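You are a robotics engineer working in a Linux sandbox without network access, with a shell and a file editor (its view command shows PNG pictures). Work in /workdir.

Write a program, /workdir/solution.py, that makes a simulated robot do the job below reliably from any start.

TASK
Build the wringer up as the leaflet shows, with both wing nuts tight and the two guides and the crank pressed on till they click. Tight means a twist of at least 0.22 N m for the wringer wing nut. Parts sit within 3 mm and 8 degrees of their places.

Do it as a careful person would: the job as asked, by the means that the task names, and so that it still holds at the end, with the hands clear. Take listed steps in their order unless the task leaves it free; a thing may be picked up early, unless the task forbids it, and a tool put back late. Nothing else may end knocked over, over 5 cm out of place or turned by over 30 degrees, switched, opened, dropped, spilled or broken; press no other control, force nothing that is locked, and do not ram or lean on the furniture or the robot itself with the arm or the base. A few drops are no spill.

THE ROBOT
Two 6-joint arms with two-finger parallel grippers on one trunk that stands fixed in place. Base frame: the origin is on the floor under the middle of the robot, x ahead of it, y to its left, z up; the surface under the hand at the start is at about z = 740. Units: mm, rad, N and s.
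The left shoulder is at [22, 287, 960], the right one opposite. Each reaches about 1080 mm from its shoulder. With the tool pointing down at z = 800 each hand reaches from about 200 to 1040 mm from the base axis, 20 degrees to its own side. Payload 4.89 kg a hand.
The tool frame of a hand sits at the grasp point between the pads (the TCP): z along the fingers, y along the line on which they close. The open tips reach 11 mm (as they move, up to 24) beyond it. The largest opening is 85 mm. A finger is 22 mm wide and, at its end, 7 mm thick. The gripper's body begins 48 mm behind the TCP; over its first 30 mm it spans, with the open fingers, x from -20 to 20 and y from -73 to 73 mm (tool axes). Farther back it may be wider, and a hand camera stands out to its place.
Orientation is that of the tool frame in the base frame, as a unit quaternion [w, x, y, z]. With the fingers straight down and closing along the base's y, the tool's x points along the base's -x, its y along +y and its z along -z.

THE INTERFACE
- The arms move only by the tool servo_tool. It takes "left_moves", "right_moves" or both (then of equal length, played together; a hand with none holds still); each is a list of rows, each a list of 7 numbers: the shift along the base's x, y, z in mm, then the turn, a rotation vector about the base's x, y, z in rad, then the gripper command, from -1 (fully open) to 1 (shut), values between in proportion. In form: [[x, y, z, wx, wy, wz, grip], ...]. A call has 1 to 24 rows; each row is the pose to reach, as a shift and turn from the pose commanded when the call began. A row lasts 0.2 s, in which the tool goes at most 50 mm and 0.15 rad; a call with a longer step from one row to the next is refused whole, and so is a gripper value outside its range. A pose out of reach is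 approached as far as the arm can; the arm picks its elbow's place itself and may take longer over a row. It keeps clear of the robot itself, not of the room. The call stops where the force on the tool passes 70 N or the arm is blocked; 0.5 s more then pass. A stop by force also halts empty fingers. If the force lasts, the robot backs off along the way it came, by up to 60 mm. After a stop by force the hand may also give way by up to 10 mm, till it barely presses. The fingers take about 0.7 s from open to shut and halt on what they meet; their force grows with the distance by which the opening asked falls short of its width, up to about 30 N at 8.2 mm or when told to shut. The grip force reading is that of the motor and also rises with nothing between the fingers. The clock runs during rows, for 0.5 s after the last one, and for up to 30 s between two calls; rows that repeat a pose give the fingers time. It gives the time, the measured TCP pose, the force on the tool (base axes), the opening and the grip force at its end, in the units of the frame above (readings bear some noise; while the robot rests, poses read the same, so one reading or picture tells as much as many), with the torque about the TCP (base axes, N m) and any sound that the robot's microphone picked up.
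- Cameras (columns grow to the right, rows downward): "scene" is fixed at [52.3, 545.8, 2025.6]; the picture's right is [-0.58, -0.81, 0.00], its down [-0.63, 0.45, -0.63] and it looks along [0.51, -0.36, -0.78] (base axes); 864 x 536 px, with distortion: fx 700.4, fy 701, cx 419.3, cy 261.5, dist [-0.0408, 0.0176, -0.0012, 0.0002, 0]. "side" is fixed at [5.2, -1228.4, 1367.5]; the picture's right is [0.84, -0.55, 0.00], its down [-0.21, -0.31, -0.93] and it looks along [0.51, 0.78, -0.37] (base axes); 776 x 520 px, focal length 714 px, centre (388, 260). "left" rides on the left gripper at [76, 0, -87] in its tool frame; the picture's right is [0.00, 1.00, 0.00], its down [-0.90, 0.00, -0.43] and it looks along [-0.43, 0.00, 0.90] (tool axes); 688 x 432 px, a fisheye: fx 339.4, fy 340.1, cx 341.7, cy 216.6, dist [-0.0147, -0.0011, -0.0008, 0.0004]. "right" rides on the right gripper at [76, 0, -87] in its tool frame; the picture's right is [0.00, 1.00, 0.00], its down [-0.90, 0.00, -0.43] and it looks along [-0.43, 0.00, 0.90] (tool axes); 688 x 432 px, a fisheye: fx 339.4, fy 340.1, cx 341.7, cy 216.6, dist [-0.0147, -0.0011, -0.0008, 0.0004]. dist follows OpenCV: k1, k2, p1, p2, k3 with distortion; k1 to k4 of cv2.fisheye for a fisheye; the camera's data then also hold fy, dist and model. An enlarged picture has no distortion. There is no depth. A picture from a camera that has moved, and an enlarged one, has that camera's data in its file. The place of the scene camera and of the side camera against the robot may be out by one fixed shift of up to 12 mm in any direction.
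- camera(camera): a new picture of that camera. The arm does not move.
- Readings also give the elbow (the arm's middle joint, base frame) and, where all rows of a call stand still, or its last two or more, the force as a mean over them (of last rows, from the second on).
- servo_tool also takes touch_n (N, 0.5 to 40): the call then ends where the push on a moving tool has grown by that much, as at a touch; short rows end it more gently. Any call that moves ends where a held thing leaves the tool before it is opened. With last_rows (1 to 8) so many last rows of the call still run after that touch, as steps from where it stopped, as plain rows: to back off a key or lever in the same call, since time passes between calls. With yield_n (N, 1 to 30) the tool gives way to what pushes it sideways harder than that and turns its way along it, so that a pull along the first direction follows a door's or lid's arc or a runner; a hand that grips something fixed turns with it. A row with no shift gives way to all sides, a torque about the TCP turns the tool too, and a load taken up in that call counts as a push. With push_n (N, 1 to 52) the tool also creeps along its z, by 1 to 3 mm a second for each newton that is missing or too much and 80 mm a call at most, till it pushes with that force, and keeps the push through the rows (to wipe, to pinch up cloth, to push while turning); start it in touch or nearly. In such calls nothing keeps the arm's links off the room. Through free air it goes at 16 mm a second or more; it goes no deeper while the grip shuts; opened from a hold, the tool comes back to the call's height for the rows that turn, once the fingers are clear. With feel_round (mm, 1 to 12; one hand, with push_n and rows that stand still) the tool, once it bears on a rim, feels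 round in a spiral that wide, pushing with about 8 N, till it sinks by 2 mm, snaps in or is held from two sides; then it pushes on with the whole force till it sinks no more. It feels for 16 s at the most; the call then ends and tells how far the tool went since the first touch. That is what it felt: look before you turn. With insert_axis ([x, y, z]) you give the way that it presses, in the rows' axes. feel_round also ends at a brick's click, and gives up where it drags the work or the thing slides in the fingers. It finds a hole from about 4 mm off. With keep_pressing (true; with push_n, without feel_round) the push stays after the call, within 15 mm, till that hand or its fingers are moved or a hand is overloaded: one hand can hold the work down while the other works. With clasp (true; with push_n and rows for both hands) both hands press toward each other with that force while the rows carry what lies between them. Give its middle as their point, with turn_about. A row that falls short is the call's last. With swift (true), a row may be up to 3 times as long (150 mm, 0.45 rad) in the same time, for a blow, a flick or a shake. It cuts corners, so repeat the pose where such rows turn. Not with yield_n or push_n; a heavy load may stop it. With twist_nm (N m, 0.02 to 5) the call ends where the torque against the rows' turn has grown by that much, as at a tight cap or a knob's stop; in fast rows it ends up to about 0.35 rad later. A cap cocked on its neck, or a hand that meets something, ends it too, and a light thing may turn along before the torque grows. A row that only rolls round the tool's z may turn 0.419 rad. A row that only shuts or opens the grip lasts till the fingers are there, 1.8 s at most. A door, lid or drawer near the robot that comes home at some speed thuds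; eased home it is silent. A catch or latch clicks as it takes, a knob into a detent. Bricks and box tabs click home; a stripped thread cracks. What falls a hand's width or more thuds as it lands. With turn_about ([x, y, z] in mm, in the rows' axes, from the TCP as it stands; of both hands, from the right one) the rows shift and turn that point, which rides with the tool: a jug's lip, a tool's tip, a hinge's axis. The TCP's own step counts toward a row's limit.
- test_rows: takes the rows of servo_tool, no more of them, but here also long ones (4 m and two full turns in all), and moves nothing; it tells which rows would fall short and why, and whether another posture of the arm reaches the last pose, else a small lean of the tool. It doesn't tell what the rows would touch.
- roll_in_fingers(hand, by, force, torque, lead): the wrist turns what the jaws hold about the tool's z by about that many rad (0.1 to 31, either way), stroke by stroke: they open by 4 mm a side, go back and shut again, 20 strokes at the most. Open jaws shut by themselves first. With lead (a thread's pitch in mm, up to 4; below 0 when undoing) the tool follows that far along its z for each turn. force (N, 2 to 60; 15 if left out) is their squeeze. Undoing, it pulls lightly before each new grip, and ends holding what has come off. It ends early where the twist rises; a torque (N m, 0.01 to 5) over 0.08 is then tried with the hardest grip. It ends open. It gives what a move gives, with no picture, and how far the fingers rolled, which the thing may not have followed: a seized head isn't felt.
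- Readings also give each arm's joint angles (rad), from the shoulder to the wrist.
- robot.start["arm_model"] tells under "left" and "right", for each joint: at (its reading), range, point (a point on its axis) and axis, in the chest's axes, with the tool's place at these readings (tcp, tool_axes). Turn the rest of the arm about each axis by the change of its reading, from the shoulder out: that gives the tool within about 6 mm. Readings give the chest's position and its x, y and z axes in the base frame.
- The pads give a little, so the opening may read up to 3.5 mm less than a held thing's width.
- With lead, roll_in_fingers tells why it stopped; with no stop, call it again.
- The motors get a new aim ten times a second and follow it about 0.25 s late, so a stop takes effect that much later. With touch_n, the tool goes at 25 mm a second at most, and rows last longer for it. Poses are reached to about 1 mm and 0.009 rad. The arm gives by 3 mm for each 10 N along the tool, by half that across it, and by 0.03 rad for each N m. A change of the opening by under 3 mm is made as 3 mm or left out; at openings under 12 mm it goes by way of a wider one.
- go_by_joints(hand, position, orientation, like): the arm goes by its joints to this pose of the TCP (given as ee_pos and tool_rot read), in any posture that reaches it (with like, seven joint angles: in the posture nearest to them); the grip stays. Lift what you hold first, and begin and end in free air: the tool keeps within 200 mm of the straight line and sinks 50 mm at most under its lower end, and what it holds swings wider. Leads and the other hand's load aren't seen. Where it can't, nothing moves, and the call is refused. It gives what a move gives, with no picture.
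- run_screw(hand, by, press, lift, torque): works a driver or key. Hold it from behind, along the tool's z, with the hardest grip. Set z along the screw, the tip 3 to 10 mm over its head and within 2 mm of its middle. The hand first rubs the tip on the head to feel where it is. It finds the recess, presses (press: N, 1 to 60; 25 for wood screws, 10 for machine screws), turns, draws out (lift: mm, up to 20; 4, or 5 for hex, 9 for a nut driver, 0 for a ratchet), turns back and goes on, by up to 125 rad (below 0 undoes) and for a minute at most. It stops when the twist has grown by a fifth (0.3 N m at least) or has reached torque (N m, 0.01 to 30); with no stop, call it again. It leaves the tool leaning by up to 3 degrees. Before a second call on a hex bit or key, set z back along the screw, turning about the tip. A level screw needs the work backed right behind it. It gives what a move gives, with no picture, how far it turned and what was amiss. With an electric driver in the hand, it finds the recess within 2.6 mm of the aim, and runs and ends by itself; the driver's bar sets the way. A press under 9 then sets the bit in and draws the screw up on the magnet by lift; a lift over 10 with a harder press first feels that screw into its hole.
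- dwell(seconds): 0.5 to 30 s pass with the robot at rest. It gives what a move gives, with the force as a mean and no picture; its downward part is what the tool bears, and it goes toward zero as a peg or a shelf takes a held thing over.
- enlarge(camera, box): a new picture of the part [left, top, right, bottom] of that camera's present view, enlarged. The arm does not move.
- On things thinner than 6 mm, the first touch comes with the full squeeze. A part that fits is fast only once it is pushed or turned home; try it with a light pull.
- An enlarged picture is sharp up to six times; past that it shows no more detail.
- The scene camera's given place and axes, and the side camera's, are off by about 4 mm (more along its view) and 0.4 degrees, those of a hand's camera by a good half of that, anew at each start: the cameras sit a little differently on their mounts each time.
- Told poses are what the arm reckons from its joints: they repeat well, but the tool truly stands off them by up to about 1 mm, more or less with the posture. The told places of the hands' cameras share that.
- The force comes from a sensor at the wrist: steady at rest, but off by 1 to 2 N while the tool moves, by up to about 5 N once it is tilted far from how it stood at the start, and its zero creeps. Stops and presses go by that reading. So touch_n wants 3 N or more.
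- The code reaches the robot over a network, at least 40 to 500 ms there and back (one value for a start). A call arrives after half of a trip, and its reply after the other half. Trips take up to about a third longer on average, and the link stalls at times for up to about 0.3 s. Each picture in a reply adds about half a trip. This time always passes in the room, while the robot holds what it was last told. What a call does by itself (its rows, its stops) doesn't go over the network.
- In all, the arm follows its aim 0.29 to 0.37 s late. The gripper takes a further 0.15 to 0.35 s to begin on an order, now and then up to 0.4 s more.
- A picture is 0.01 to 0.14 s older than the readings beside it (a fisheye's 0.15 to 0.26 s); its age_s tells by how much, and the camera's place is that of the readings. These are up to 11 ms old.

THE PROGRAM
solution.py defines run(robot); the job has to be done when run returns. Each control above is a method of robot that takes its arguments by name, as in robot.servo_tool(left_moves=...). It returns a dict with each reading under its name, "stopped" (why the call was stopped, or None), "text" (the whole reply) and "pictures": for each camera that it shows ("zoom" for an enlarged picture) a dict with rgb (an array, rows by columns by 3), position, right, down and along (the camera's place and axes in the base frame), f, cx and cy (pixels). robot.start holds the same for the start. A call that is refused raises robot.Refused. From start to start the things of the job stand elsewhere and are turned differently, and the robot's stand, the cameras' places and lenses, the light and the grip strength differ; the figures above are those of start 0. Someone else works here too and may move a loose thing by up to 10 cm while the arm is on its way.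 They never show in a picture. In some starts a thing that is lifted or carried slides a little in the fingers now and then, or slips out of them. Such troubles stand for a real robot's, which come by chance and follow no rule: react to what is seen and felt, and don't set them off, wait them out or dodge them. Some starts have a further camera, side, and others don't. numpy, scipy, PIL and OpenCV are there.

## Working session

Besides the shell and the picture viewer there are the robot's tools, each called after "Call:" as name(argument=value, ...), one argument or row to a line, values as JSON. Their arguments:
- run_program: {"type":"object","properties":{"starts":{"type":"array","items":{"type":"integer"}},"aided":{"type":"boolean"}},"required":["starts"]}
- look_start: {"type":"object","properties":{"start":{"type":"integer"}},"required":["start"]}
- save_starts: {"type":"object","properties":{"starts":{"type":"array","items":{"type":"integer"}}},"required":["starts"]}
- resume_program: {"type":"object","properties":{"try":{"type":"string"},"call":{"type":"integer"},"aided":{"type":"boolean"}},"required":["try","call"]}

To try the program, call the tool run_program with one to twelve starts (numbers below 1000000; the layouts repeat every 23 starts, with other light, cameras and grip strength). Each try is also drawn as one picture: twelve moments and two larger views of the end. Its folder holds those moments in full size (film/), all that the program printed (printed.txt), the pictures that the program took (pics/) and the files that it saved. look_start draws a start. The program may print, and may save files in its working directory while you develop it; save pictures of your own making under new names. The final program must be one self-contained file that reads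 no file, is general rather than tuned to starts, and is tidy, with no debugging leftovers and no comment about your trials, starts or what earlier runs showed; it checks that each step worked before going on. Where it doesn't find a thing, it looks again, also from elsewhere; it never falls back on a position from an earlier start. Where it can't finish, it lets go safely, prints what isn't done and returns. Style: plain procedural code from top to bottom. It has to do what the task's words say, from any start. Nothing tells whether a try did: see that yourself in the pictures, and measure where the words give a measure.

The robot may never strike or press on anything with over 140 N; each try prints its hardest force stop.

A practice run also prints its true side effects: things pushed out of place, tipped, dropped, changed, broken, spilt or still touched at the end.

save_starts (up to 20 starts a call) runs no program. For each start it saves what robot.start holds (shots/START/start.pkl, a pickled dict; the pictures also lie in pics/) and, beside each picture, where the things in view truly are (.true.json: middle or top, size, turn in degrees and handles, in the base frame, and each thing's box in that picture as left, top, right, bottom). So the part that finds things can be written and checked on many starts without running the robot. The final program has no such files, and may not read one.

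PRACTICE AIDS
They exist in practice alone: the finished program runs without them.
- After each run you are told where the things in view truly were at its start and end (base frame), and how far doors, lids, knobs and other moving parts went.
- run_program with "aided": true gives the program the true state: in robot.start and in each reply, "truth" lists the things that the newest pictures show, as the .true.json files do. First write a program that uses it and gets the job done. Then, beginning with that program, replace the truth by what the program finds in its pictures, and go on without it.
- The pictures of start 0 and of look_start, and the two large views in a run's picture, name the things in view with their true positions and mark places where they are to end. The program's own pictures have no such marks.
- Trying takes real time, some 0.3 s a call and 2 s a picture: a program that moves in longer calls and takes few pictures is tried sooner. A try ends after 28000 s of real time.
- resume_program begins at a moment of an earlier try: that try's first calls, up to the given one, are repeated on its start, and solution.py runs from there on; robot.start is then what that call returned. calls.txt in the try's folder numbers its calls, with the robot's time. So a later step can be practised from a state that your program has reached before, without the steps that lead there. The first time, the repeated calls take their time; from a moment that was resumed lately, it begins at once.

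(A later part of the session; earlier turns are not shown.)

```bash
cd /workdir/dev; cat src/01_head.py src/02_shapes.py src/03_reach.py
```

```text
"""Builds the hand wringer in the order of its leaflet.

The hand cameras find every part by matching its shape to the pictures. A part is picked up,
put down and taken anew until it lies well in a hand that reaches its place, and is then
fitted by sight and by touch. Lengths are in mm; a pose is a 4 x 4 matrix.
"""
import re
from functools import lru_cache
from itertools import product, takewhile
from types import SimpleNamespace as Record

import cv2
import numpy as np
from numpy.linalg import inv, norm
from scipy.ndimage import maximum_filter1d
from scipy.spatial import ConvexHull
from scipy.spatial.transform import Rotation


# ---------------------------------------------------------------- poses

def pose(axes, origin=(0, 0, 0)):
    T = np.eye(4)
    T[:3, :3], T[:3, 3] = axes, origin
    return T


def shift(x=0, y=0, z=0):
    return pose(np.eye(3), (x, y, z))


def turn(axis, degrees):
    i, j = {"x": (1, 2), "y": (2, 0), "z": (0, 1)}[axis]
    T = np.eye(4)
    T[i, i] = T[j, j] = np.cos(np.radians(degrees))
    T[j, i] = np.sin(np.radians(degrees))
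    T[i, j] = -T[j, i]
    return T


def motion(v):
    """The pose for a shift v[:3] and a rotation vector v[3:]."""
    return pose(cv2.Rodrigues(np.array(v[3:6], float))[0], v[:3])


def nudged(T, v):
    """T shifted, and turned about its own origin, along the outer axes."""
    return pose(motion(v)[:3, :3] @ T[:3, :3], T[:3, 3] + v[:3])


def between(A, B):
    """The nudge that takes A to B."""
    return np.r_[B[:3, 3] - A[:3, 3], Rotation.from_matrix(B[:3, :3] @ A[:3, :3].T).as_rotvec()]


def remoteness(A, B):
    """How far two poses are apart, for points some 100 mm from their origins."""
    return norm(between(A, B) * (1, 1, 1, 100, 100, 100))


def apply(T, points):
    return np.asarray(points, float) @ T[:3, :3].T + T[:3, 3]


def across(v, axis):
    """The part of a vector that lies across the axis."""
    return v - axis * (v @ axis)


def unit(v):
    return v / (norm(v, axis=-1, keepdims=True) + 1e-12)


# ---------------------------------------------------------------- shapes

TABLE, GREEN, WOOD, BROWN, BLACK, BRASS, STEEL, RED, CREAM, SHINY = range(10)
SIDES = (1, -1)

# The frame's axes: origin on the table between the uprights, x away from the feed board,
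# y along the rollers and away from the crank.
BASE_TOP, SLOT_FLOOR, POST_TOP, STUD_TOP = 12, 81, 203.5, 225.5
UPRIGHT_Y, STUD_X = 119, 23
PIN_X, PIN_Y, PIN_FOOT, PIN_TOP = -56, 85, 98.7, 123
AXLE_Z, AXLE_END = 95, 160


def box(x0, x1, y0, y1, z0, z1, bevel=0):
    lo, hi = np.minimum([x0, y0, z0], [x1, y1, z1]), np.maximum([x0, y0, z0], [x1, y1, z1])
    signs = np.array(list(product(SIDES, repeat=3)))
    return np.vstack([(lo + hi) / 2 + signs * ((hi - lo) / 2 - bevel * (1 - e)) for e in np.eye(3)])


def lathe(profile, x=0, y=0):
    """A round body along z, from pairs of radius and height."""
    a = np.arange(28) * 2 * np.pi / 28
    return np.vstack([np.c_[x + r * np.cos(a), y + r * np.sin(a), z + 0 * a] for r, z in profile])


def shape(*bodies):
    """A shape of convex bodies (colour, corners), with points strewn along their edges and within them.

    Shiny bodies mirror what is round them, so they aren't looked for in pictures.
    """
    corners = np.vstack([points for _, points in bodies])
    lo, hi = corners.min(0), corners.max(0)
    spacing = np.clip(norm(hi - lo) / 70, 1, 3)
    planes, hulls, rows = [], [], []
    for k, (colour, points) in enumerate(bodies):
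        hull = ConvexHull(points)
        planes.append(np.unique(hull.equations.round(5), axis=0))
        hulls.append(points[hull.vertices])
        for i, neighbours in enumerate(hull.neighbors):
            for j in neighbours[neighbours > i]:
                n1, n2 = hull.equations[[i, j], :3]
                if n1 @ n2 < 0.99999:
                    a, b = points[np.intersect1d(hull.simplices[i], hull.simplices[j])]
                    count = max(1, int(norm(b - a) / spacing))
                    rows += [np.r_[a + (b - a) * (m + 0.5) / count, unit(b - a), n1, n2, colour, k]
                             for m in range(count)]
    rows = np.array(rows)
    for k, p in enumerate(planes):
        rows = rows[(rows[:, 13] == k) | ((rows[:, :3] @ p[:, :3].T + p[:, 3]).max(1) > 0.05)]
    grid = lo + (hi - lo) * np.array(list(product(np.linspace(0.05, 0.95, 10), repeat=3)))
    within = [((grid @ p[:, :3].T + p[:, 3]).max(1) < -0.5) & (colour != SHINY) for p, (colour, _) in zip(planes, bodies)]
    sparse = rows[np.unique(rows[:, :3] // (3 * spacing), axis=0, return_index=True)[1], :3]
    return Record(planes=planes, hulls=hulls, colours=[colour for colour, _ in bodies],
                  bounds=[(hull.min(0), hull.max(0)) for hull in hulls], balls=np.c_[sparse, np.zeros(len(sparse))],
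                  corners=np.vstack(hulls), extent=(lo, hi), middle=(lo + hi) / 2, radius=norm(hi - lo) / 2,
                  points=rows[:, :3], along=rows[:, 3:6], face1=rows[:, 6:9], face2=rows[:, 9:12],
                  colour=rows[:, 12].astype(int), inner=[grid[mask] for mask in within])


def frame_shape():
    bodies = [(GREEN, box(-74.8, 59.4, -144.5, 144.5, 0, BASE_TOP, 2.55))]
    for s in SIDES:
        y0, y1 = s * UPRIGHT_Y - 10.9, s * UPRIGHT_Y + 10.9
        foot = np.vstack([box(-47.7, 47.7, y0, y1, 11, 11), box(-31, 31, y0, y1, SLOT_FLOOR, SLOT_FLOOR)])
        bodies += [(GREEN, box(k * 15.15, k * 30.85, y0, y1, SLOT_FLOOR - 1, POST_TOP, 0.5)) for k in SIDES]
        bodies += [
            (GREEN, foot),
            (GREEN, lathe([(8, BASE_TOP), (8, PIN_FOOT)], PIN_X, s * PIN_Y)),
            (STEEL, lathe([(4, PIN_FOOT), (4, PIN_TOP - 1), (3, PIN_TOP)], PIN_X, s * PIN_Y)),
            (STEEL, lathe([(3, POST_TOP), (3, STUD_TOP - 1), (2, STUD_TOP)], -s * STUD_X, s * UPRIGHT_Y))]
    return shape(*bodies)


def flanges(colour, height):
    return [(colour, box(k * 11.8, k * 15.68, s * 14.2, s * 21.33, 0, height)) for k in SIDES for s in SIDES]


def roller_shape(colour, end):
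    return shape((colour, lathe([(19, -102), (20, -101), (20, 101), (19, 102)])),
                 (STEEL, lathe([(5, -133), (6, -132), (6, -102)])),
                 (STEEL, lathe([(6, 102), (6, end - 1), (5, end)])))


def wing(side):
    outline = [(7, 2.5), (11.6, 3.6), (16.8, 10.4), (16.8, 15.4), (13.8, 18.8), (10.6, 17.8), (6.5, 9.7)]
    return BRASS, np.array([[side * x, y, z] for x, z in outline for y in (-1.6, 1.6)])


def trough_corners(*heights):
    outline = [(89.8, 22.2), (89.1, 24.7), (87.3, 26.5), (84.8, 27.2)]
    return np.array([[k * x, s * y, z] for x, y in outline for k in SIDES for s in SIDES for z in heights])


SHAPES = {
    "frame": frame_shape(),
    "trough": shape((SHINY, trough_corners(0, 21.8)), (STEEL, trough_corners(22, 23.8))),
    "axle block": shape((BROWN, box(-15.68, 15.68, -14.2, 14.2, 0, 7)), *flanges(BROWN, 57),
                        *[(BROWN, box(-15.68, 15.68, s * 7, s * 14.2, 7, 57)) for s in SIDES]),
    "cream roller": roller_shape(CREAM, AXLE_END),
    "red roller": roller_shape(RED, 133),
    "pressure block": shape((WOOD, box(-15.68, 15.68, -14.2, 14.2, 0, 29.4)), *flanges(WOOD, 29.4),
                            (SHINY, lathe([(5, 29.4), (5, 39), (3.5, 41.1)]))),
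    "spring": shape((BLACK, lathe([(8.45, 0.6), (9.45, 1.8), (9.45, 30.5), (8.45, 31.7)]))),
    "yoke": shape((GREEN, box(-107.2, 107.2, -14.4, 14.4, 0, 12, 0.5)),
                  *[(GREEN, box(s * 107.2, s * 130.9, -33.9, 33.9, 0, 12, 0.5)) for s in SIDES]),
    "wing nut": shape((BRASS, lathe([(7.8, 0), (7.3, 9.5)])), wing(1), wing(-1)),
    "wings": shape((BRASS, lathe([(11.6, 3.6), (16.8, 10.4), (16.8, 15.4), (13.8, 18.8)]))),
    "feed board": shape((WOOD, box(-103, 103, -21, 21, 0, 12, 0.5))),
    "guide": shape((BLACK, lathe([(10.8, 0), (10.8, 13.1), (8.25, 20)])),
                   (BLACK, lathe([(8.25, 20), (8.05, 25)])),
                   (BLACK, lathe([(8.05, 25), (9.45, 30), (9.75, 31.8), (8.5, 32.8)]))),
    "crank": shape((GREEN, lathe([(11.85, 0), (11.85, 24), (10.4, 26)])),
                   (GREEN, box(0, 72.2, -6.85, 6.85, 17.45, 24.8)),
                   (BROWN, lathe([(5.5, 24.8), (8.8, 32), (12.2, 68.2), (8.4, 78.9), (6.4, 79.9)], 64.9))),
    "leaflet": shape((STEEL, apply(turn("y", 30), box(0, 3, -211, 211, 0, 301)))),
    "rack": shape((WOOD, box(-61, 61, -139, 139, 0, 4)),
                  *[(WOOD, box(x - 6.6, x + 6.6, s * 107, s * 122, 4, 36)) for x in (-50.4, -23.6, 23.6, 50.4) for s in SIDES]),
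    "pad": shape((BLACK, np.array([[s * x, y, z] for s in SIDES for y in (0.05, 6.7) for x, z in
                                   [(11, -38), (11, -5.3), (10.65, -3.5), (9.6, -1.95), (8.1, -0.9), (6.25, -0.55)]]))),
    "finger": shape((BLACK, np.vstack([box(-7.5, 7.5, 7, 11.5, -30, -4), box(-9, 9, 7, 15, -50, -38)])),
                    (BLACK, np.vstack([box(-20, 20, 1, 32, -55, -40), box(-20, 20, -12, 40, -75, -75)]))),
    "palm": shape((BLACK, box(-22, 22, -40, 40, -90, -54))),
}


def thing(kind, T, views=()):
    """A thing at a pose. One that leans or lies on another keeps the pictures that show it so."""
    return Record(kind=kind, pose=T, views=list(views), sure=True, fitted=False, judged=False, needs_room=False)


def middle(item):
    return apply(item.pose, SHAPES[item.kind].middle)


def small(item):
    return SHAPES[item.kind].radius < 45


def apart(kind, A, B):
    """How far the corners of a part at A lie from those at B, at the most."""
    return norm(apply(A, SHAPES[kind].corners) - apply(B, SHAPES[kind].corners), axis=1).max()


def tip(opening):
    """How far the finger tips reach beyond the TCP."""
    return np.sqrt(57.5 ** 2 - (opening / 2 - 5.7) ** 2) - 33


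def finger_poses(opening):
    return [turn("z", a) @ shift(0, opening / 2, tip(opening)) for a in (0, 180)]


def rests(kind, *ways):
    """The ways in which a thing lies on the table: (pose, yaws that look different, how unlikely)."""
    form, found = SHAPES[kind], []
    for T, span, doubt in ways:
        x, y, _ = apply(T, form.middle)
        T = shift(-x, -y, T[2, 3] - apply(T, form.corners)[:, 2].min()) @ T
        found.append((T, np.arange(-span / 2, span / 2, 4 if form.radius > 80 else 10), doubt))
    return found


UPRIGHT, ON_SIDE, HANDLE_UP = np.eye(4), turn("x", 90), turn("y", 16.1)
RESTS = {kind: rests(kind, *ways) for kind, ways in {
    "frame": [(UPRIGHT, 96, 0)],
    "leaflet": [(UPRIGHT, 96, 0)],
    "trough": [(UPRIGHT, 180, 0)],
    "axle block": [(UPRIGHT, 180, 0), (ON_SIDE, 360, 0.05), (turn("y", 90), 360, 0.05), (turn("x", 180), 180, 0.08)],
    "cream roller": [(ON_SIDE, 360, 0.01), (shift(z=6) @ ON_SIDE, 360, 0)],
    "red roller": [(ON_SIDE, 180, 0.01), (shift(z=6) @ ON_SIDE, 180, 0)],
    "pressure block": [(UPRIGHT, 180, 0), (ON_SIDE, 360, 0.05), (turn("y", 90), 360, 0.05),
                       (turn("x", 146.7), 360, 0.08), (turn("y", 136), 360, 0.08)],
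    "spring": [(UPRIGHT, 1, 0), (ON_SIDE, 180, 0.05)],
    "yoke": [(UPRIGHT, 180, 0)],
    "wing nut": [(UPRIGHT, 180, 0), (ON_SIDE, 360, 0.03), *[(ON_SIDE @ turn("z", s * 19), 360, 0.06) for s in SIDES],
                 (turn("x", 121), 360, 0.06)],
    "feed board": [(UPRIGHT, 180, 0)],
    "guide": [(UPRIGHT, 1, 0), (turn("x", 93.5), 360, 0), (turn("x", 180), 1, 0.05)],
    "crank": [(turn("y", 1.7) @ turn("x", s * 85.7), 360, 0) for s in SIDES] + [(HANDLE_UP, 360, 0.01)],
}.items()}
ON_TABLE, LEANING = (8, 8, 0.02, 0.0003, 0.0003, 0.2), (8, 8, 3, 0.2, 0.2, 0.2)

world = Record()


# ---------------------------------------------------------------- reach and room

DOWN = turn("y", 180)
UPPER_ARM, FOREARM, WRIST_ASIDE, WRIST_AHEAD, TOOL_LENGTH = 425, 392, 134, 100, 242
STRETCH, FOREARM_RADIUS, WRIST_RADIUS = 813, 64, 42
OVER_ALL = 270


def posture(arm, T):
    """Heading, the wrist's distance and height, and the tool's pitch, sway and roll, for one pose or many."""
    x, y, z, p = np.moveaxis(T[..., :3, :], (-1, -2), (0, 1))
    wx, wy, wz = ((p - TOOL_LENGTH * z).T - arm.base).T
    heading = np.arctan2(wy, wx) + arm.side * np.arcsin(WRIST_ASIDE / np.hypot(wx, wy).clip(WRIST_ASIDE))
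    c, s = np.cos(heading), np.sin(heading)
    pitch = np.arctan2(c * z[0] + s * z[1], -z[2])
    sway = np.arcsin((c * z[1] - s * z[0]).clip(-1, 1))
    roll = np.arctan2(s * x[0] - c * x[1], c * y[1] - s * y[0])
    out, up = c * wx + s * wy - WRIST_AHEAD * np.cos(pitch), wz - WRIST_AHEAD * np.sin(pitch)
    return np.stack([np.degrees(heading), out, up, *np.degrees([pitch, sway, roll])], axis=-1)


def tool_at(arm, q):
    heading, out, up, pitch, sway, roll = q
    return (shift(*arm.base) @ turn("z", heading) @ shift(out, -arm.side * WRIST_ASIDE, up) @ turn("y", -pitch)
            @ shift(WRIST_AHEAD) @ turn("x", sway) @ shift(z=-TOOL_LENGTH) @ turn("z", roll) @ DOWN)


def strain(arm, T):
    """How awkward tool poses are for the arm; infinite where it can't take them."""
    _, out, up, pitch, sway, roll = np.moveaxis(posture(arm, T), -1, 0)
    spare = STRETCH - np.hypot(out, up)
    possible = (spare > -0.01) & (out > 220) & (abs(pitch - 8) < 62) & (abs(sway) < 56) & (abs(roll) < 168)
    cost = (1 - spare / 15).clip(0) + ((abs(roll) - 150) / 20).clip(0) + (sway / 90) ** 2 + (roll / 400) ** 2
    return np.where(possible, cost, np.inf)


def rod(a, b, radius):
    """A row of balls (x, y, z, radius) from a to b."""
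    a, b = np.array([(*a, radius), (*b, radius)])
    count = int(norm(b - a) / min(max(0.8 * radius, 4), 20)) + 1
    return a + (b - a) * np.arange(count + 1)[:, None] / count


@lru_cache(maxsize=None)
def hand_balls(opening):
    w, end = opening / 2, tip(opening)
    swing = np.radians(33) - np.arcsin((w - 5.7) / 57.5)
    inner, outer = (w + 7.5, end - 44.5), (w + 25.5, end - 51)
    knuckle = (30.6 + 31.7 * np.cos(swing), -83.6 + 31.7 * np.sin(swing))
    links = [((10.5,), (w + 0.5, end - 0.5), (w + 7, end - 0.5), 0.5),
             ((2.4, 7.3), (w + 3.75, end - 3.75), (w + 3.75, end - 36), 3.75),
             ((3,), (w + 5.5, end - 12), (w + 9, end - 36), 5),
             ((7.5,), inner, outer, 6.5), ((4.5, 13.5), inner, (13.2, -77.5), 6.5),
             ((7,), outer, knuckle, 7), ((6,), knuckle, (30.6, -83.6), 8),
             ((3, 8.5), (1, -50.5), (40, -50.5), 2.5), ((5,), (2, -58), (36, -58), 6),
             ((9,), (4, -73), (26, -77), 10), ((16,), (6, -94), (22, -94), 16)]
    quarter = np.vstack([rod((x, *a), (x, *b), radius) for xs, a, b, radius in links for x in xs])
    return np.vstack([quarter * (i, j, 1, 1) for i in SIDES for j in SIDES] + [
        rod((0, 0, -118), (0, 0, -TOOL_LENGTH - 32), 42), rod((78, 0, -102), (78, 0, -112), 20),
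        rod((40, 0, -120), (70, 0, -120), 15)] + [rod((x, -20, z), (x, 20, z), 7) for x in (-37, -48) for z in (-85, -98, -111)])


def placed_balls(T, balls):
    return np.hstack([apply(T, balls[:, :3]), balls[:, 3:]])


def arm_balls(arm, T, opening, load=None):
    """Balls that fill the forearm, the wrist, the hand and its load."""
    heading, out, up, pitch, _, _ = posture(arm, T)
    span = np.hypot(out, up)
    rise = np.arctan2(up, out) + np.arccos(min(1, (span ** 2 + UPPER_ARM ** 2 - FOREARM ** 2) / (2 * span * UPPER_ARM)))
    bend = np.array([out, -arm.side * WRIST_ASIDE, up])
    ahead = turn("y", -pitch)[:3, 0]
    elbow = (UPPER_ARM * np.cos(rise), -5 * arm.side, UPPER_ARM * np.sin(rise))
    links = np.vstack([rod(elbow, (out + 8, -5 * arm.side, up), FOREARM_RADIUS), rod((out, 0, up), bend, WRIST_RADIUS),
                       rod(bend - 25 * ahead, bend + WRIST_AHEAD * ahead, WRIST_RADIUS)])
    balls = [placed_balls(shift(*arm.base) @ turn("z", heading), links), placed_balls(T, hand_balls(round(opening)))]
    return np.vstack(balls + ([placed_balls(T @ load.grip, SHAPES[load.kind].balls)] if load else []))


def box_distance(points, lo, hi):
    distance = np.sqrt(((points - points.clip(lo[:, None], hi[:, None])) ** 2).sum(0))
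    return np.where(distance > 0, distance, -np.inf)


def gaps(balls, things, enough=30):
    """The room between each ball and the nearest of the things."""
    room = np.full(len(balls), float(enough))
    low, high = (balls[:, :3] - balls[:, 3:]).min(0), (balls[:, :3] + balls[:, 3:]).max(0)
    for item in things:
        form, centre = SHAPES[item.kind], middle(item)
        if norm(centre - centre.clip(low, high)) > form.radius + enough:
            continue
        points = item.pose[:3, :3].T @ (balls[:, :3] - item.pose[:3, 3]).T
        near = np.flatnonzero(box_distance(points, *form.extent) - balls[:, 3] < room)
        points, radii = points[:, near], balls[near, 3]
        for planes, bounds in zip(form.planes, form.bounds) if len(near) else ():
            rough = box_distance(points, *bounds) - radii
            i = np.flatnonzero(rough < room[near])
            if len(i):
                exact = (planes[:, :3] @ points[:, i] + planes[:, 3:]).max(0) - radii[i]
                room[near[i]] = np.minimum(room[near[i]], np.maximum(rough[i], exact))
    return room


def gap(item, things, enough=30):
    """The room between a thing and the nearest of these things."""
    pairs = [(item, things)] + [(other, [item]) for other in things]
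    return min(gaps(placed_balls(one.pose, SHAPES[one.kind].balls), rest, enough).min() for one, rest in pairs)


def level_of(arm, T, load=None):
    """How high hand and load are over the table."""
    balls = arm_balls(arm, T, 20, load)
    return (balls[:, 2] - balls[:, 3]).min() - world.table_z


def raised(arm, T, level, load=None):
    """T lifted till hand and load are at that level, and drawn in as far as reach and wall ask."""
    balls, q = arm_balls(arm, T, 20, load), posture(arm, T)
    q[2] += max(0, world.table_z + level - (balls[:, 2] - balls[:, 3]).min())
    q[1] -= max(0, (balls[:, 0] + balls[:, 3]).max() - world.table[1, 0])
    q[1] = min(q[1], np.sqrt(STRETCH ** 2 - q[2] ** 2))
    return tool_at(arm, q)


def way_up(arm, T, level, load=None):
    """Poses from T up to that level."""
    q, top = posture(arm, T), posture(arm, raised(arm, T, level, load))
    way = [np.r_[q[0], min(q[1], np.sqrt(STRETCH ** 2 - up ** 2)), up, q[3:]] for up in np.arange(q[2] + 20, top[2] - 5, 20)]
    return [T] + [tool_at(arm, step) for step in way + [top]]


def way_off(arm, T, level, load=None):
    """The way up from a part. Where the hand leans sideways, it begins along the fingers."""
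    slant = across(np.array([0, 0, 1]), T[:3, 1])
    slant = slant[:2] / slant[2] if slant[2] > 0.45 else np.zeros(2)
    return [shift(*slant * min(40, S[2, 3] - T[2, 3])) @ S for S in way_up(arm, T, level, load)]


def room_along(arm, way, opening, things, load=None):
    return gaps(np.vstack([arm_balls(arm, T, opening, load) for T in way]), things).min()
```

```bash
cd /workdir/dev; cat src/04_vision.py
```

```text
# ---------------------------------------------------------------- pictures

def camera_pose(shot):
    u, _, vt = np.linalg.svd(np.c_[shot["right"], shot["down"], shot["along"]])
    return pose(u @ vt, shot["position"])


def picture(arm, shot):
    """An enlarged picture with its pose, and its colours told against those of the table."""
    told = pose(camera_pose(shot)[:3, :3], arm.tool[:3, 3]) @ shift(*-inv(arm.mount)[:3, 3])
    rgb = cv2.GaussianBlur(shot["rgb"][..., :3].astype(np.float32), (0, 0), 1.0)
    r, g, b = np.moveaxis(np.log(rgb + 12), 2, 0)
    tint = np.dstack([(r + g + b) / 3, r - g - 0.45 * (g - b), g - b])
    some = tint[::4, ::4][rgb[::4, ::4].max(2) < 250]
    if arm.table_tint is None:
        yellowish = some[(some[:, 0] > 4.3) & (abs(some[:, 1]) < 0.1) & (some[:, 2] > 0.08)]
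        table = np.median(yellowish if len(yellowish) else some, axis=0)
        if len(yellowish) > 0.15 * len(some):
            arm.table_tint = table
    else:
        table = arm.table_tint
    for _ in range(2):
        alike = some[(abs(some - table) < (0.6, 0.045, 0.06)).all(1)]
        if len(alike) > 0.1 * len(some):
            table = np.median(alike, axis=0)
    return Record(told=told, eye=told @ arm.camera_error, f=shot["f"],
                  centre=np.array([shot["cx"], shot["cy"]]) - 0.4, size=np.array(rgb.shape[1::-1]),
                  tint=tint - table, lab=cv2.cvtColor(rgb / 255, cv2.COLOR_RGB2Lab),
                  tool=arm.tool, opening=arm.opening)


def likeness(tint, colour):
    """How well each pixel fits the colour, from 0 to 1."""
    def over(value, limit, width):
        return np.clip((value - limit) / width + 0.5, 0, 1)

    light, red, yellow = np.moveaxis(tint, -1, 0)
    if colour == GREEN:
        return over(-red, 0.17, 0.2) * over(-yellow, -0.3, 0.1)
    if colour == WOOD:
        return over(yellow + 0.7 * red, 0.09, 0.07) * over(-yellow, -0.38, 0.1) * over(-abs(red - 0.05), -0.09, 0.05)
    if colour == BROWN:
        return over(red - 0.2 * yellow, 0.105, 0.07) * over(-red, -0.45, 0.1) * over(-light, 0.2, 0.2)
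    if colour == SHINY:
        return np.full_like(light, 0.7)
    if colour == BRASS:
        return over(yellow + 0.2 * np.maximum(light, 0), 0.28, 0.2)
    if colour == RED:
        return over(red, 0.4, 0.25)
    plain = over(-abs(red), -0.095, 0.06)
    if colour == BLACK:
        grey = over(-yellow, 0.06, 0.06) * over(-light, 0.25, 0.25)
        return plain * np.maximum(grey, over(-light, 1.0, 0.3) * over(-yellow, -0.08, 0.06))
    if colour == STEEL:
        return plain * over(-yellow, 0.08, 0.08) * over(light, -1.1, 0.3)
    if colour == CREAM:
        pale = plain * over(-yellow, -0.08, 0.06) * over(light, -1.1, 0.3)
        return pale * (0.45 + 0.55 * over(0.25 * light - yellow, 0.07, 0.06))
    return plain * over(-abs(yellow), -0.09, 0.04) * over(light, -0.9, 0.2)


def project(pic, points):
    """Pixels of points that are given in the camera's axes."""
    return points[..., :2] / np.maximum(points[..., 2:], 5) * pic.f + pic.centre


def pixels(pic, points):
    return project(pic, apply(inv(pic.eye), points))


def on_level(pic, uv, z):
    """Where the rays of these pixels meet the level z."""
    uv = np.atleast_2d(uv)
    rays = np.c_[(uv - pic.centre) / pic.f, np.ones(len(uv))] @ pic.eye[:3, :3].T
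    return pic.eye[:3, 3] + rays * (z - pic.eye[2, 3]) / np.minimum(rays[:, 2:], -1e-3)


def hand_things(tool, opening):
    return [thing("palm", tool)] + [thing(kind, tool @ T) for T in finger_poses(opening) for kind in ("pad", "finger")]


def polygons(pic, item):
    """The bodies of a thing as the picture shows them: (colour, polygon), the farthest first."""
    form, T = SHAPES[item.kind], inv(pic.eye) @ item.pose
    bodies = sorted(zip(form.colours, (apply(T, hull) for hull in form.hulls)), key=lambda b: -norm(b[1].mean(0)))
    return [(colour, cv2.convexHull(project(pic, points).astype(np.float32))[:, 0])
            for colour, points in bodies if points[:, 2].max() > 5]


def fill(image, polygon, value):
    cv2.fillConvexPoly(image, np.round(polygon * 16).astype(np.int32), int(value), cv2.LINE_8, 4)


def covered(pic, items, grow=0):
    """The mask of the pixels that these things cover."""
    mask = np.zeros(pic.size[::-1], np.uint8)
    for item in items:
        for _, polygon in polygons(pic, item):
            fill(mask, polygon, 1)
    return cv2.dilate(mask, np.ones((2 * grow + 1,) * 2)) > 0


def hidden(points, eye, form):
    """Which of the points the shape hides from the eye, all in the shape's axes."""
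    rays = unit(eye - points)
    out = np.zeros(len(points), bool)
    near = np.flatnonzero(norm(np.cross(form.middle - points, rays), axis=1) < form.radius)
    for planes in form.planes if len(near) else ():
        slope = rays[near] @ planes[:, :3].T + 1e-9
        t = -(points[near] @ planes[:, :3].T + planes[:, 3] + 0.05) / slope
        leave = np.minimum(np.where(slope > 0, t, 1e9).min(1), norm(eye - points[near], axis=1))
        out[near] |= leave > np.where(slope < 0, t, 0).max(1).clip(0)
    return out


def in_view(pic, points, things):
    """Which of the points lie in the picture with none of the things before them."""
    seen = apply(inv(pic.eye), points)
    uv = project(pic, seen)
    free = (uv > 4).all(1) & (uv < pic.size - 5).all(1) & (seen[:, 2] > 20)
    for item in things:
        M = inv(item.pose)
        free[free] = ~hidden(apply(M, points[free]), apply(M, pic.eye[:3, 3]), SHAPES[item.kind])
    return free


def outline(pic, kind, T, others):
    """The visible outline of a shape at T in the camera's axes: points, pixels, outward normals, colours."""
    form = SHAPES[kind]
    sight = inv(T)[:3, 3] - form.points
    i = np.flatnonzero(((sight * form.face1).sum(1) * (sight * form.face2).sum(1) < 0) & (form.colour != SHINY))
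    i = i[in_view(pic, apply(pic.eye @ T, form.points[i]), [thing(kind, pic.eye @ T)] + others)]
    points = form.points[i]
    uv = project(pic, apply(T, points))
    normal = unit(project(pic, apply(T, points + 0.1 * form.along[i])) - uv)[:, ::-1] * (1, -1)
    outward = project(pic, apply(T, points + 0.1 * (form.face1[i] + form.face2[i]))) - uv
    return points, uv, normal * np.sign((normal * outward).sum(1))[:, None], form.colour[i]


def find_edges(pic, uv, normal, colours, reach):
    """How far along each normal the body's colour ends, and how clear that edge is."""
    gap = int(np.clip(reach.mean(), 5, 8))
    steps = np.arange(-np.ceil(reach.max()) - gap / 2, np.ceil(reach.max()) + gap / 2 + 0.1, 0.5)
    tint = lab = 0
    for aside in (-1.5, 0, 1.5):
        at = (uv + aside * normal[:, ::-1] * (1, -1))[:, None] + steps[:, None] * normal[:, None]
        at = at.astype(np.float32)
        tint = tint + cv2.remap(pic.tint, at, None, cv2.INTER_LINEAR, borderMode=cv2.BORDER_REPLICATE) / 3
        lab = lab + cv2.remap(pic.lab, at, None, cv2.INTER_LINEAR, borderMode=cv2.BORDER_REPLICATE) / 3
    like = np.zeros(tint.shape[:2])
    for colour in set(colours):
        like[colours == colour] = likeness(tint[colours == colour], colour)
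    slope = norm((lab[:, gap + 2:2 - gap] - lab[:, gap - 2:-gap - 2]) * (0.5, 1, 1), axis=2)
    inner, outer = like[:, :-2 * gap], like[:, 2 * gap:]
    merit = np.sqrt(slope) * np.maximum(inner - outer, 0.5 * np.minimum(inner, 0.5) * (colours == CREAM)[:, None])
    steps = steps[gap:-gap]
    peak = (slope >= np.roll(slope, 1, 1)) & (slope > np.roll(slope, -1, 1))
    peak[:, [0, -1]] = False
    best = (merit * peak * np.exp(-(steps / reach[:, None]) ** 2)).argmax(1).clip(1, len(steps) - 2)
    row = np.arange(len(uv))
    a, b, c = (slope[row, best + k] for k in (-1, 0, 1))
    offset = steps[best] + 0.25 * ((a - c) / (a + c - 2 * b - 1e-6)).clip(-1, 1)
    return offset, ((merit * peak)[row, best] / 0.7 - 0.2).clip(0, 1)


def adjust(sightings, spread, reaches, start=None):
    """Fits unknowns of the given spread so that outlines fall on the pictures' edges.

    A sighting is (picture, kind, function from the unknowns to the pose in the camera's axes,
    things that may hide it). Gives the unknowns and the share of the outlines that agrees.
    """
    spread = np.array(spread, float)
    x = np.zeros(len(spread)) if start is None else start.copy()
    agree = [0]
    for reach in reaches:
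        normal_matrix, pull, agree = np.eye(len(x)), -x / spread, []
        for pic, kind, placed, others in sightings:
            T = placed(x)
            points, uv, normal, colours = outline(pic, kind, T, others)
            if len(points) < 5:
                continue
            scale = pic.f / apply(T, points)[:, 2]
            span = np.minimum(reach * scale + 2, 60)
            offset, weight = find_edges(pic, uv, normal, colours, span)
            agree += list((weight > 0.2) & (abs(offset) < 1 + 0.5 * scale))
            weight = weight / (1 + (offset / (0.5 * span)) ** 2) / (1.5 + 0.3 * scale)
            J = np.array([((project(pic, apply(placed(x + 1e-3 * step), points)) - uv) * normal).sum(1) * 1e3
                          for step in np.diag(spread)]) * weight
            normal_matrix += J @ J.T
            pull = pull + J @ (offset * weight)
        x += spread * np.linalg.solve(normal_matrix, pull)
    return x, sum(agree) / max(len(agree), 20)


def refine(pics, item, others, spread, reaches=(4, 3, 2, 1.2, 0.7, 0.5), axes=np.eye(4)):
    """The pose near the thing's that fits the pictures best. The spread is along the given axes."""
    about = pose(axes[:3, :3], middle(item))
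    rest = inv(about) @ item.pose
    sightings = [(pic, item.kind, lambda x, M=inv(pic.eye) @ about: M @ motion(x) @ rest,
                  others + hand_things(pic.tool, pic.opening)) for pic in pics]
    x, agree = adjust(sightings, spread, reaches)
    return about @ motion(x) @ rest, agree


def blind_mask(pic, others):
    return covered(pic, others + hand_things(pic.tool, pic.opening), 2)


def colour_match(pic, item, others):
    """The share of the thing that is in plain view, and the share of that which has its colours."""
    form, likes = SHAPES[item.kind], []
    for colour, points in zip(form.colours, form.inner):
        points = apply(item.pose, points)
        u, v = pixels(pic, points[in_view(pic, points, others + hand_things(pic.tool, pic.opening))]).astype(int).T
        likes += list(likeness(pic.tint[v, u], colour))
    return len(likes) / sum(map(len, form.inner)), sum(likes) / max(len(likes), 1)


def match_poses(pic, kind, guesses, reach, blind):
    """Slides each guess over the picture by up to reach mm. Gives (score, pose), the best first."""
    form = SHAPES[kind]
    centre = apply(guesses[0], form.middle)
    cell = np.clip(form.radius / 24, 1, max(2.5, form.radius / 60))
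    zoom = min(1, apply(inv(pic.eye), centre)[2] / pic.f / cell)
    slack = int(reach / cell) + 2
    drawn = [[(c, (p + 0.5) * zoom - 0.5) for c, p in polygons(pic, thing(kind, T))] for T in guesses]
    every = np.vstack([p for bodies in drawn for _, p in bodies]).clip(-pic.size * zoom, 2 * pic.size * zoom)
    low = np.floor(every.min(0)) - 5
    size = (every.max(0) + 6 - low).astype(int)
    crop = np.c_[np.eye(2), slack - low]

    def shrunk(image):
        small = cv2.resize(image.astype(np.float32), None, fx=zoom, fy=zoom, interpolation=cv2.INTER_AREA)
        return cv2.warpAffine(small, crop, tuple(size + 2 * slack), flags=cv2.INTER_NEAREST)

    free = shrunk(~blind)
    like = {colour: shrunk(likeness(pic.tint, colour) * ~blind) for colour in set(form.colours)}
    found = []
    for T, bodies in zip(guesses, drawn):
        labels = np.zeros(size[::-1], np.uint8)
        for colour, polygon in bodies:
            fill(labels, polygon - low, colour)
        inside = (labels > 0).astype(np.float32)
        score = -0.7 * cv2.matchTemplate(free, inside, cv2.TM_CCORR)
        for colour in like:
            body = (labels == colour).astype(np.float32)
            rim = cv2.dilate(body, np.ones((7, 7))) * (1 - inside)
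            score += cv2.matchTemplate(like[colour], 1.7 * body - 0.7 * rim, cv2.TM_CCORR)
        _, top, _, at = cv2.minMaxLoc(score)
        old = apply(T, form.middle)
        new = on_level(pic, pixels(pic, old) + (np.array(at) - slack) / zoom, old[2])[0]
        found.append((top / max(inside.sum(), 1), shift(*(new - old)) @ T))
    return sorted(found, key=lambda entry: -entry[0])


def propped(pic, item, others):
    """The thing's pose, moved along the line of sight till it just bears on the table or on other things."""
    back = unit(pic.eye[:3, 3] - middle(item))
    for distance in range(-12, 60):
        T = shift(*back * distance) @ item.pose
        balls = placed_balls(T, SHAPES[item.kind].balls)
        if balls[:, 2].min() > world.table_z - 0.5 and gaps(balls, others, 1).min() > -1.5:
            return T
    return item.pose


def rated(pic, kind, T, others, leaning=False):
    """Fits a guess to the picture. Gives a score from 0 to 1, and the thing."""
    form = SHAPES[kind]
    wide = max(3, form.radius / 12)
    reaches = (wide, wide, wide / 2, 1.5, 1, 0.6)
    for _ in range(2 if leaning else 0):
        T, _ = refine([pic], thing(kind, propped(pic, thing(kind, T), others)), others, LEANING, reaches)
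        T = propped(pic, thing(kind, T), others)
    T, agree = refine([pic], thing(kind, T), others, ON_TABLE, reaches)
    share, match = colour_match(pic, thing(kind, T), others)
    overlap = np.mean(gaps(placed_balls(T, form.balls), others, 1) < -1)
    return (agree + match) / 2 * min(1, share / 0.7) - min(0.25, 2 * overlap), thing(kind, T, [pic] * leaning)


def best_of(*entries):
    return max(entries, key=lambda entry: entry[0], default=(0, None))


def recognise(pic, kinds, uv, reach, others):
    """The thing of one of these kinds that lies near the pixel, with its score."""
    blind = blind_mask(pic, [other for other in others if other.kind not in ("rack", "frame")])
    results = []
    for kind in kinds:
        form, found = SHAPES[kind], []
        for rest, yaws, doubt in RESTS[kind]:
            height = world.table_z + apply(rest, form.middle)[2]
            x, y, _ = on_level(pic, uv, height)[0]
            guesses = [shift(x, y, world.table_z) @ turn("z", yaw) @ rest for yaw in yaws]
            found += [(score - doubt, doubt, T) for score, T in match_poses(pic, kind, guesses, reach, blind)[:3]]
        found.sort(key=lambda entry: -entry[0])
        for score, doubt, T in found[:8]:
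            if score > max(0.15, found[0][0] - 0.2):
                T = match_poses(pic, kind, [T], reach / 2, blind)[0][1]
                score, item = rated(pic, kind, T, others)
                results.append((score - doubt, item))
    results.sort(key=lambda entry: -entry[0])
    if world.surveyed and best_of(*results)[0] < 0.75:
        for _, item in results[:5]:
            score, item = rated(pic, item.kind, item.pose, others, True)
            results.append((score - (0.15 if gap(item, others) < 5 else 0.3), item))
    return best_of(*results)


def long_end_right(pic, roller):
    """Whether the picture shows the cream roller's long axle at the end where its pose has it."""
    votes = 0
    for side in SIDES:
        line = apply(roller.pose, [(0, 0, side * z) for z in range(AXLE_END - 21, AXLE_END - 4)])
        aside = unit(np.cross(roller.pose[:3, 2], line[0] - pic.eye[:3, 3]))
        strip = line[:, None] + np.linspace(-8, 8, 17)[:, None] * aside
        if in_view(pic, strip.reshape(-1, 3), hand_things(pic.tool, pic.opening) + [world.frame]).all():
            bands = np.median(cv2.remap(pic.tint, pixels(pic, strip).astype(np.float32), None, cv2.INTER_LINEAR), axis=0)
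            votes += side * (norm(np.diff(bands, axis=0), axis=1).sum() - 0.8)
    return votes >= 0


def over_table(points):
    return ((points[..., :2] > world.table[0] + 6) & (points[..., :2] < world.table[1] - 6)).all(-1)


def patches(pic, colour, known, least):
    """Areas and middle pixels of the patches of a colour on the table that no known thing explains."""
    rows, columns = np.indices(known[::4, ::4].shape) * 4
    inside = over_table(on_level(pic, np.c_[columns.ravel(), rows.ravel()], world.table_z)).reshape(rows.shape)
    table = cv2.resize(inside.astype(np.uint8), tuple(pic.size), interpolation=cv2.INTER_NEAREST)
    mask = table & (likeness(pic.tint, colour) > 0.5) & ~known
    mask = cv2.morphologyEx(cv2.morphologyEx(mask, cv2.MORPH_OPEN, np.ones((3, 3))), cv2.MORPH_CLOSE, np.ones((5, 5)))
    found = []
    for left, top, width, height, area in cv2.connectedComponentsWithStats(mask)[2][1:]:
        uv = np.array([left + width / 2, top + height / 2])
        scale = pic.f / apply(inv(pic.eye), on_level(pic, uv, world.table_z))[0, 2]
        if area / scale ** 2 > least:
            found.append((area / scale ** 2, uv))
    return sorted(found, key=lambda entry: -entry[0])
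```

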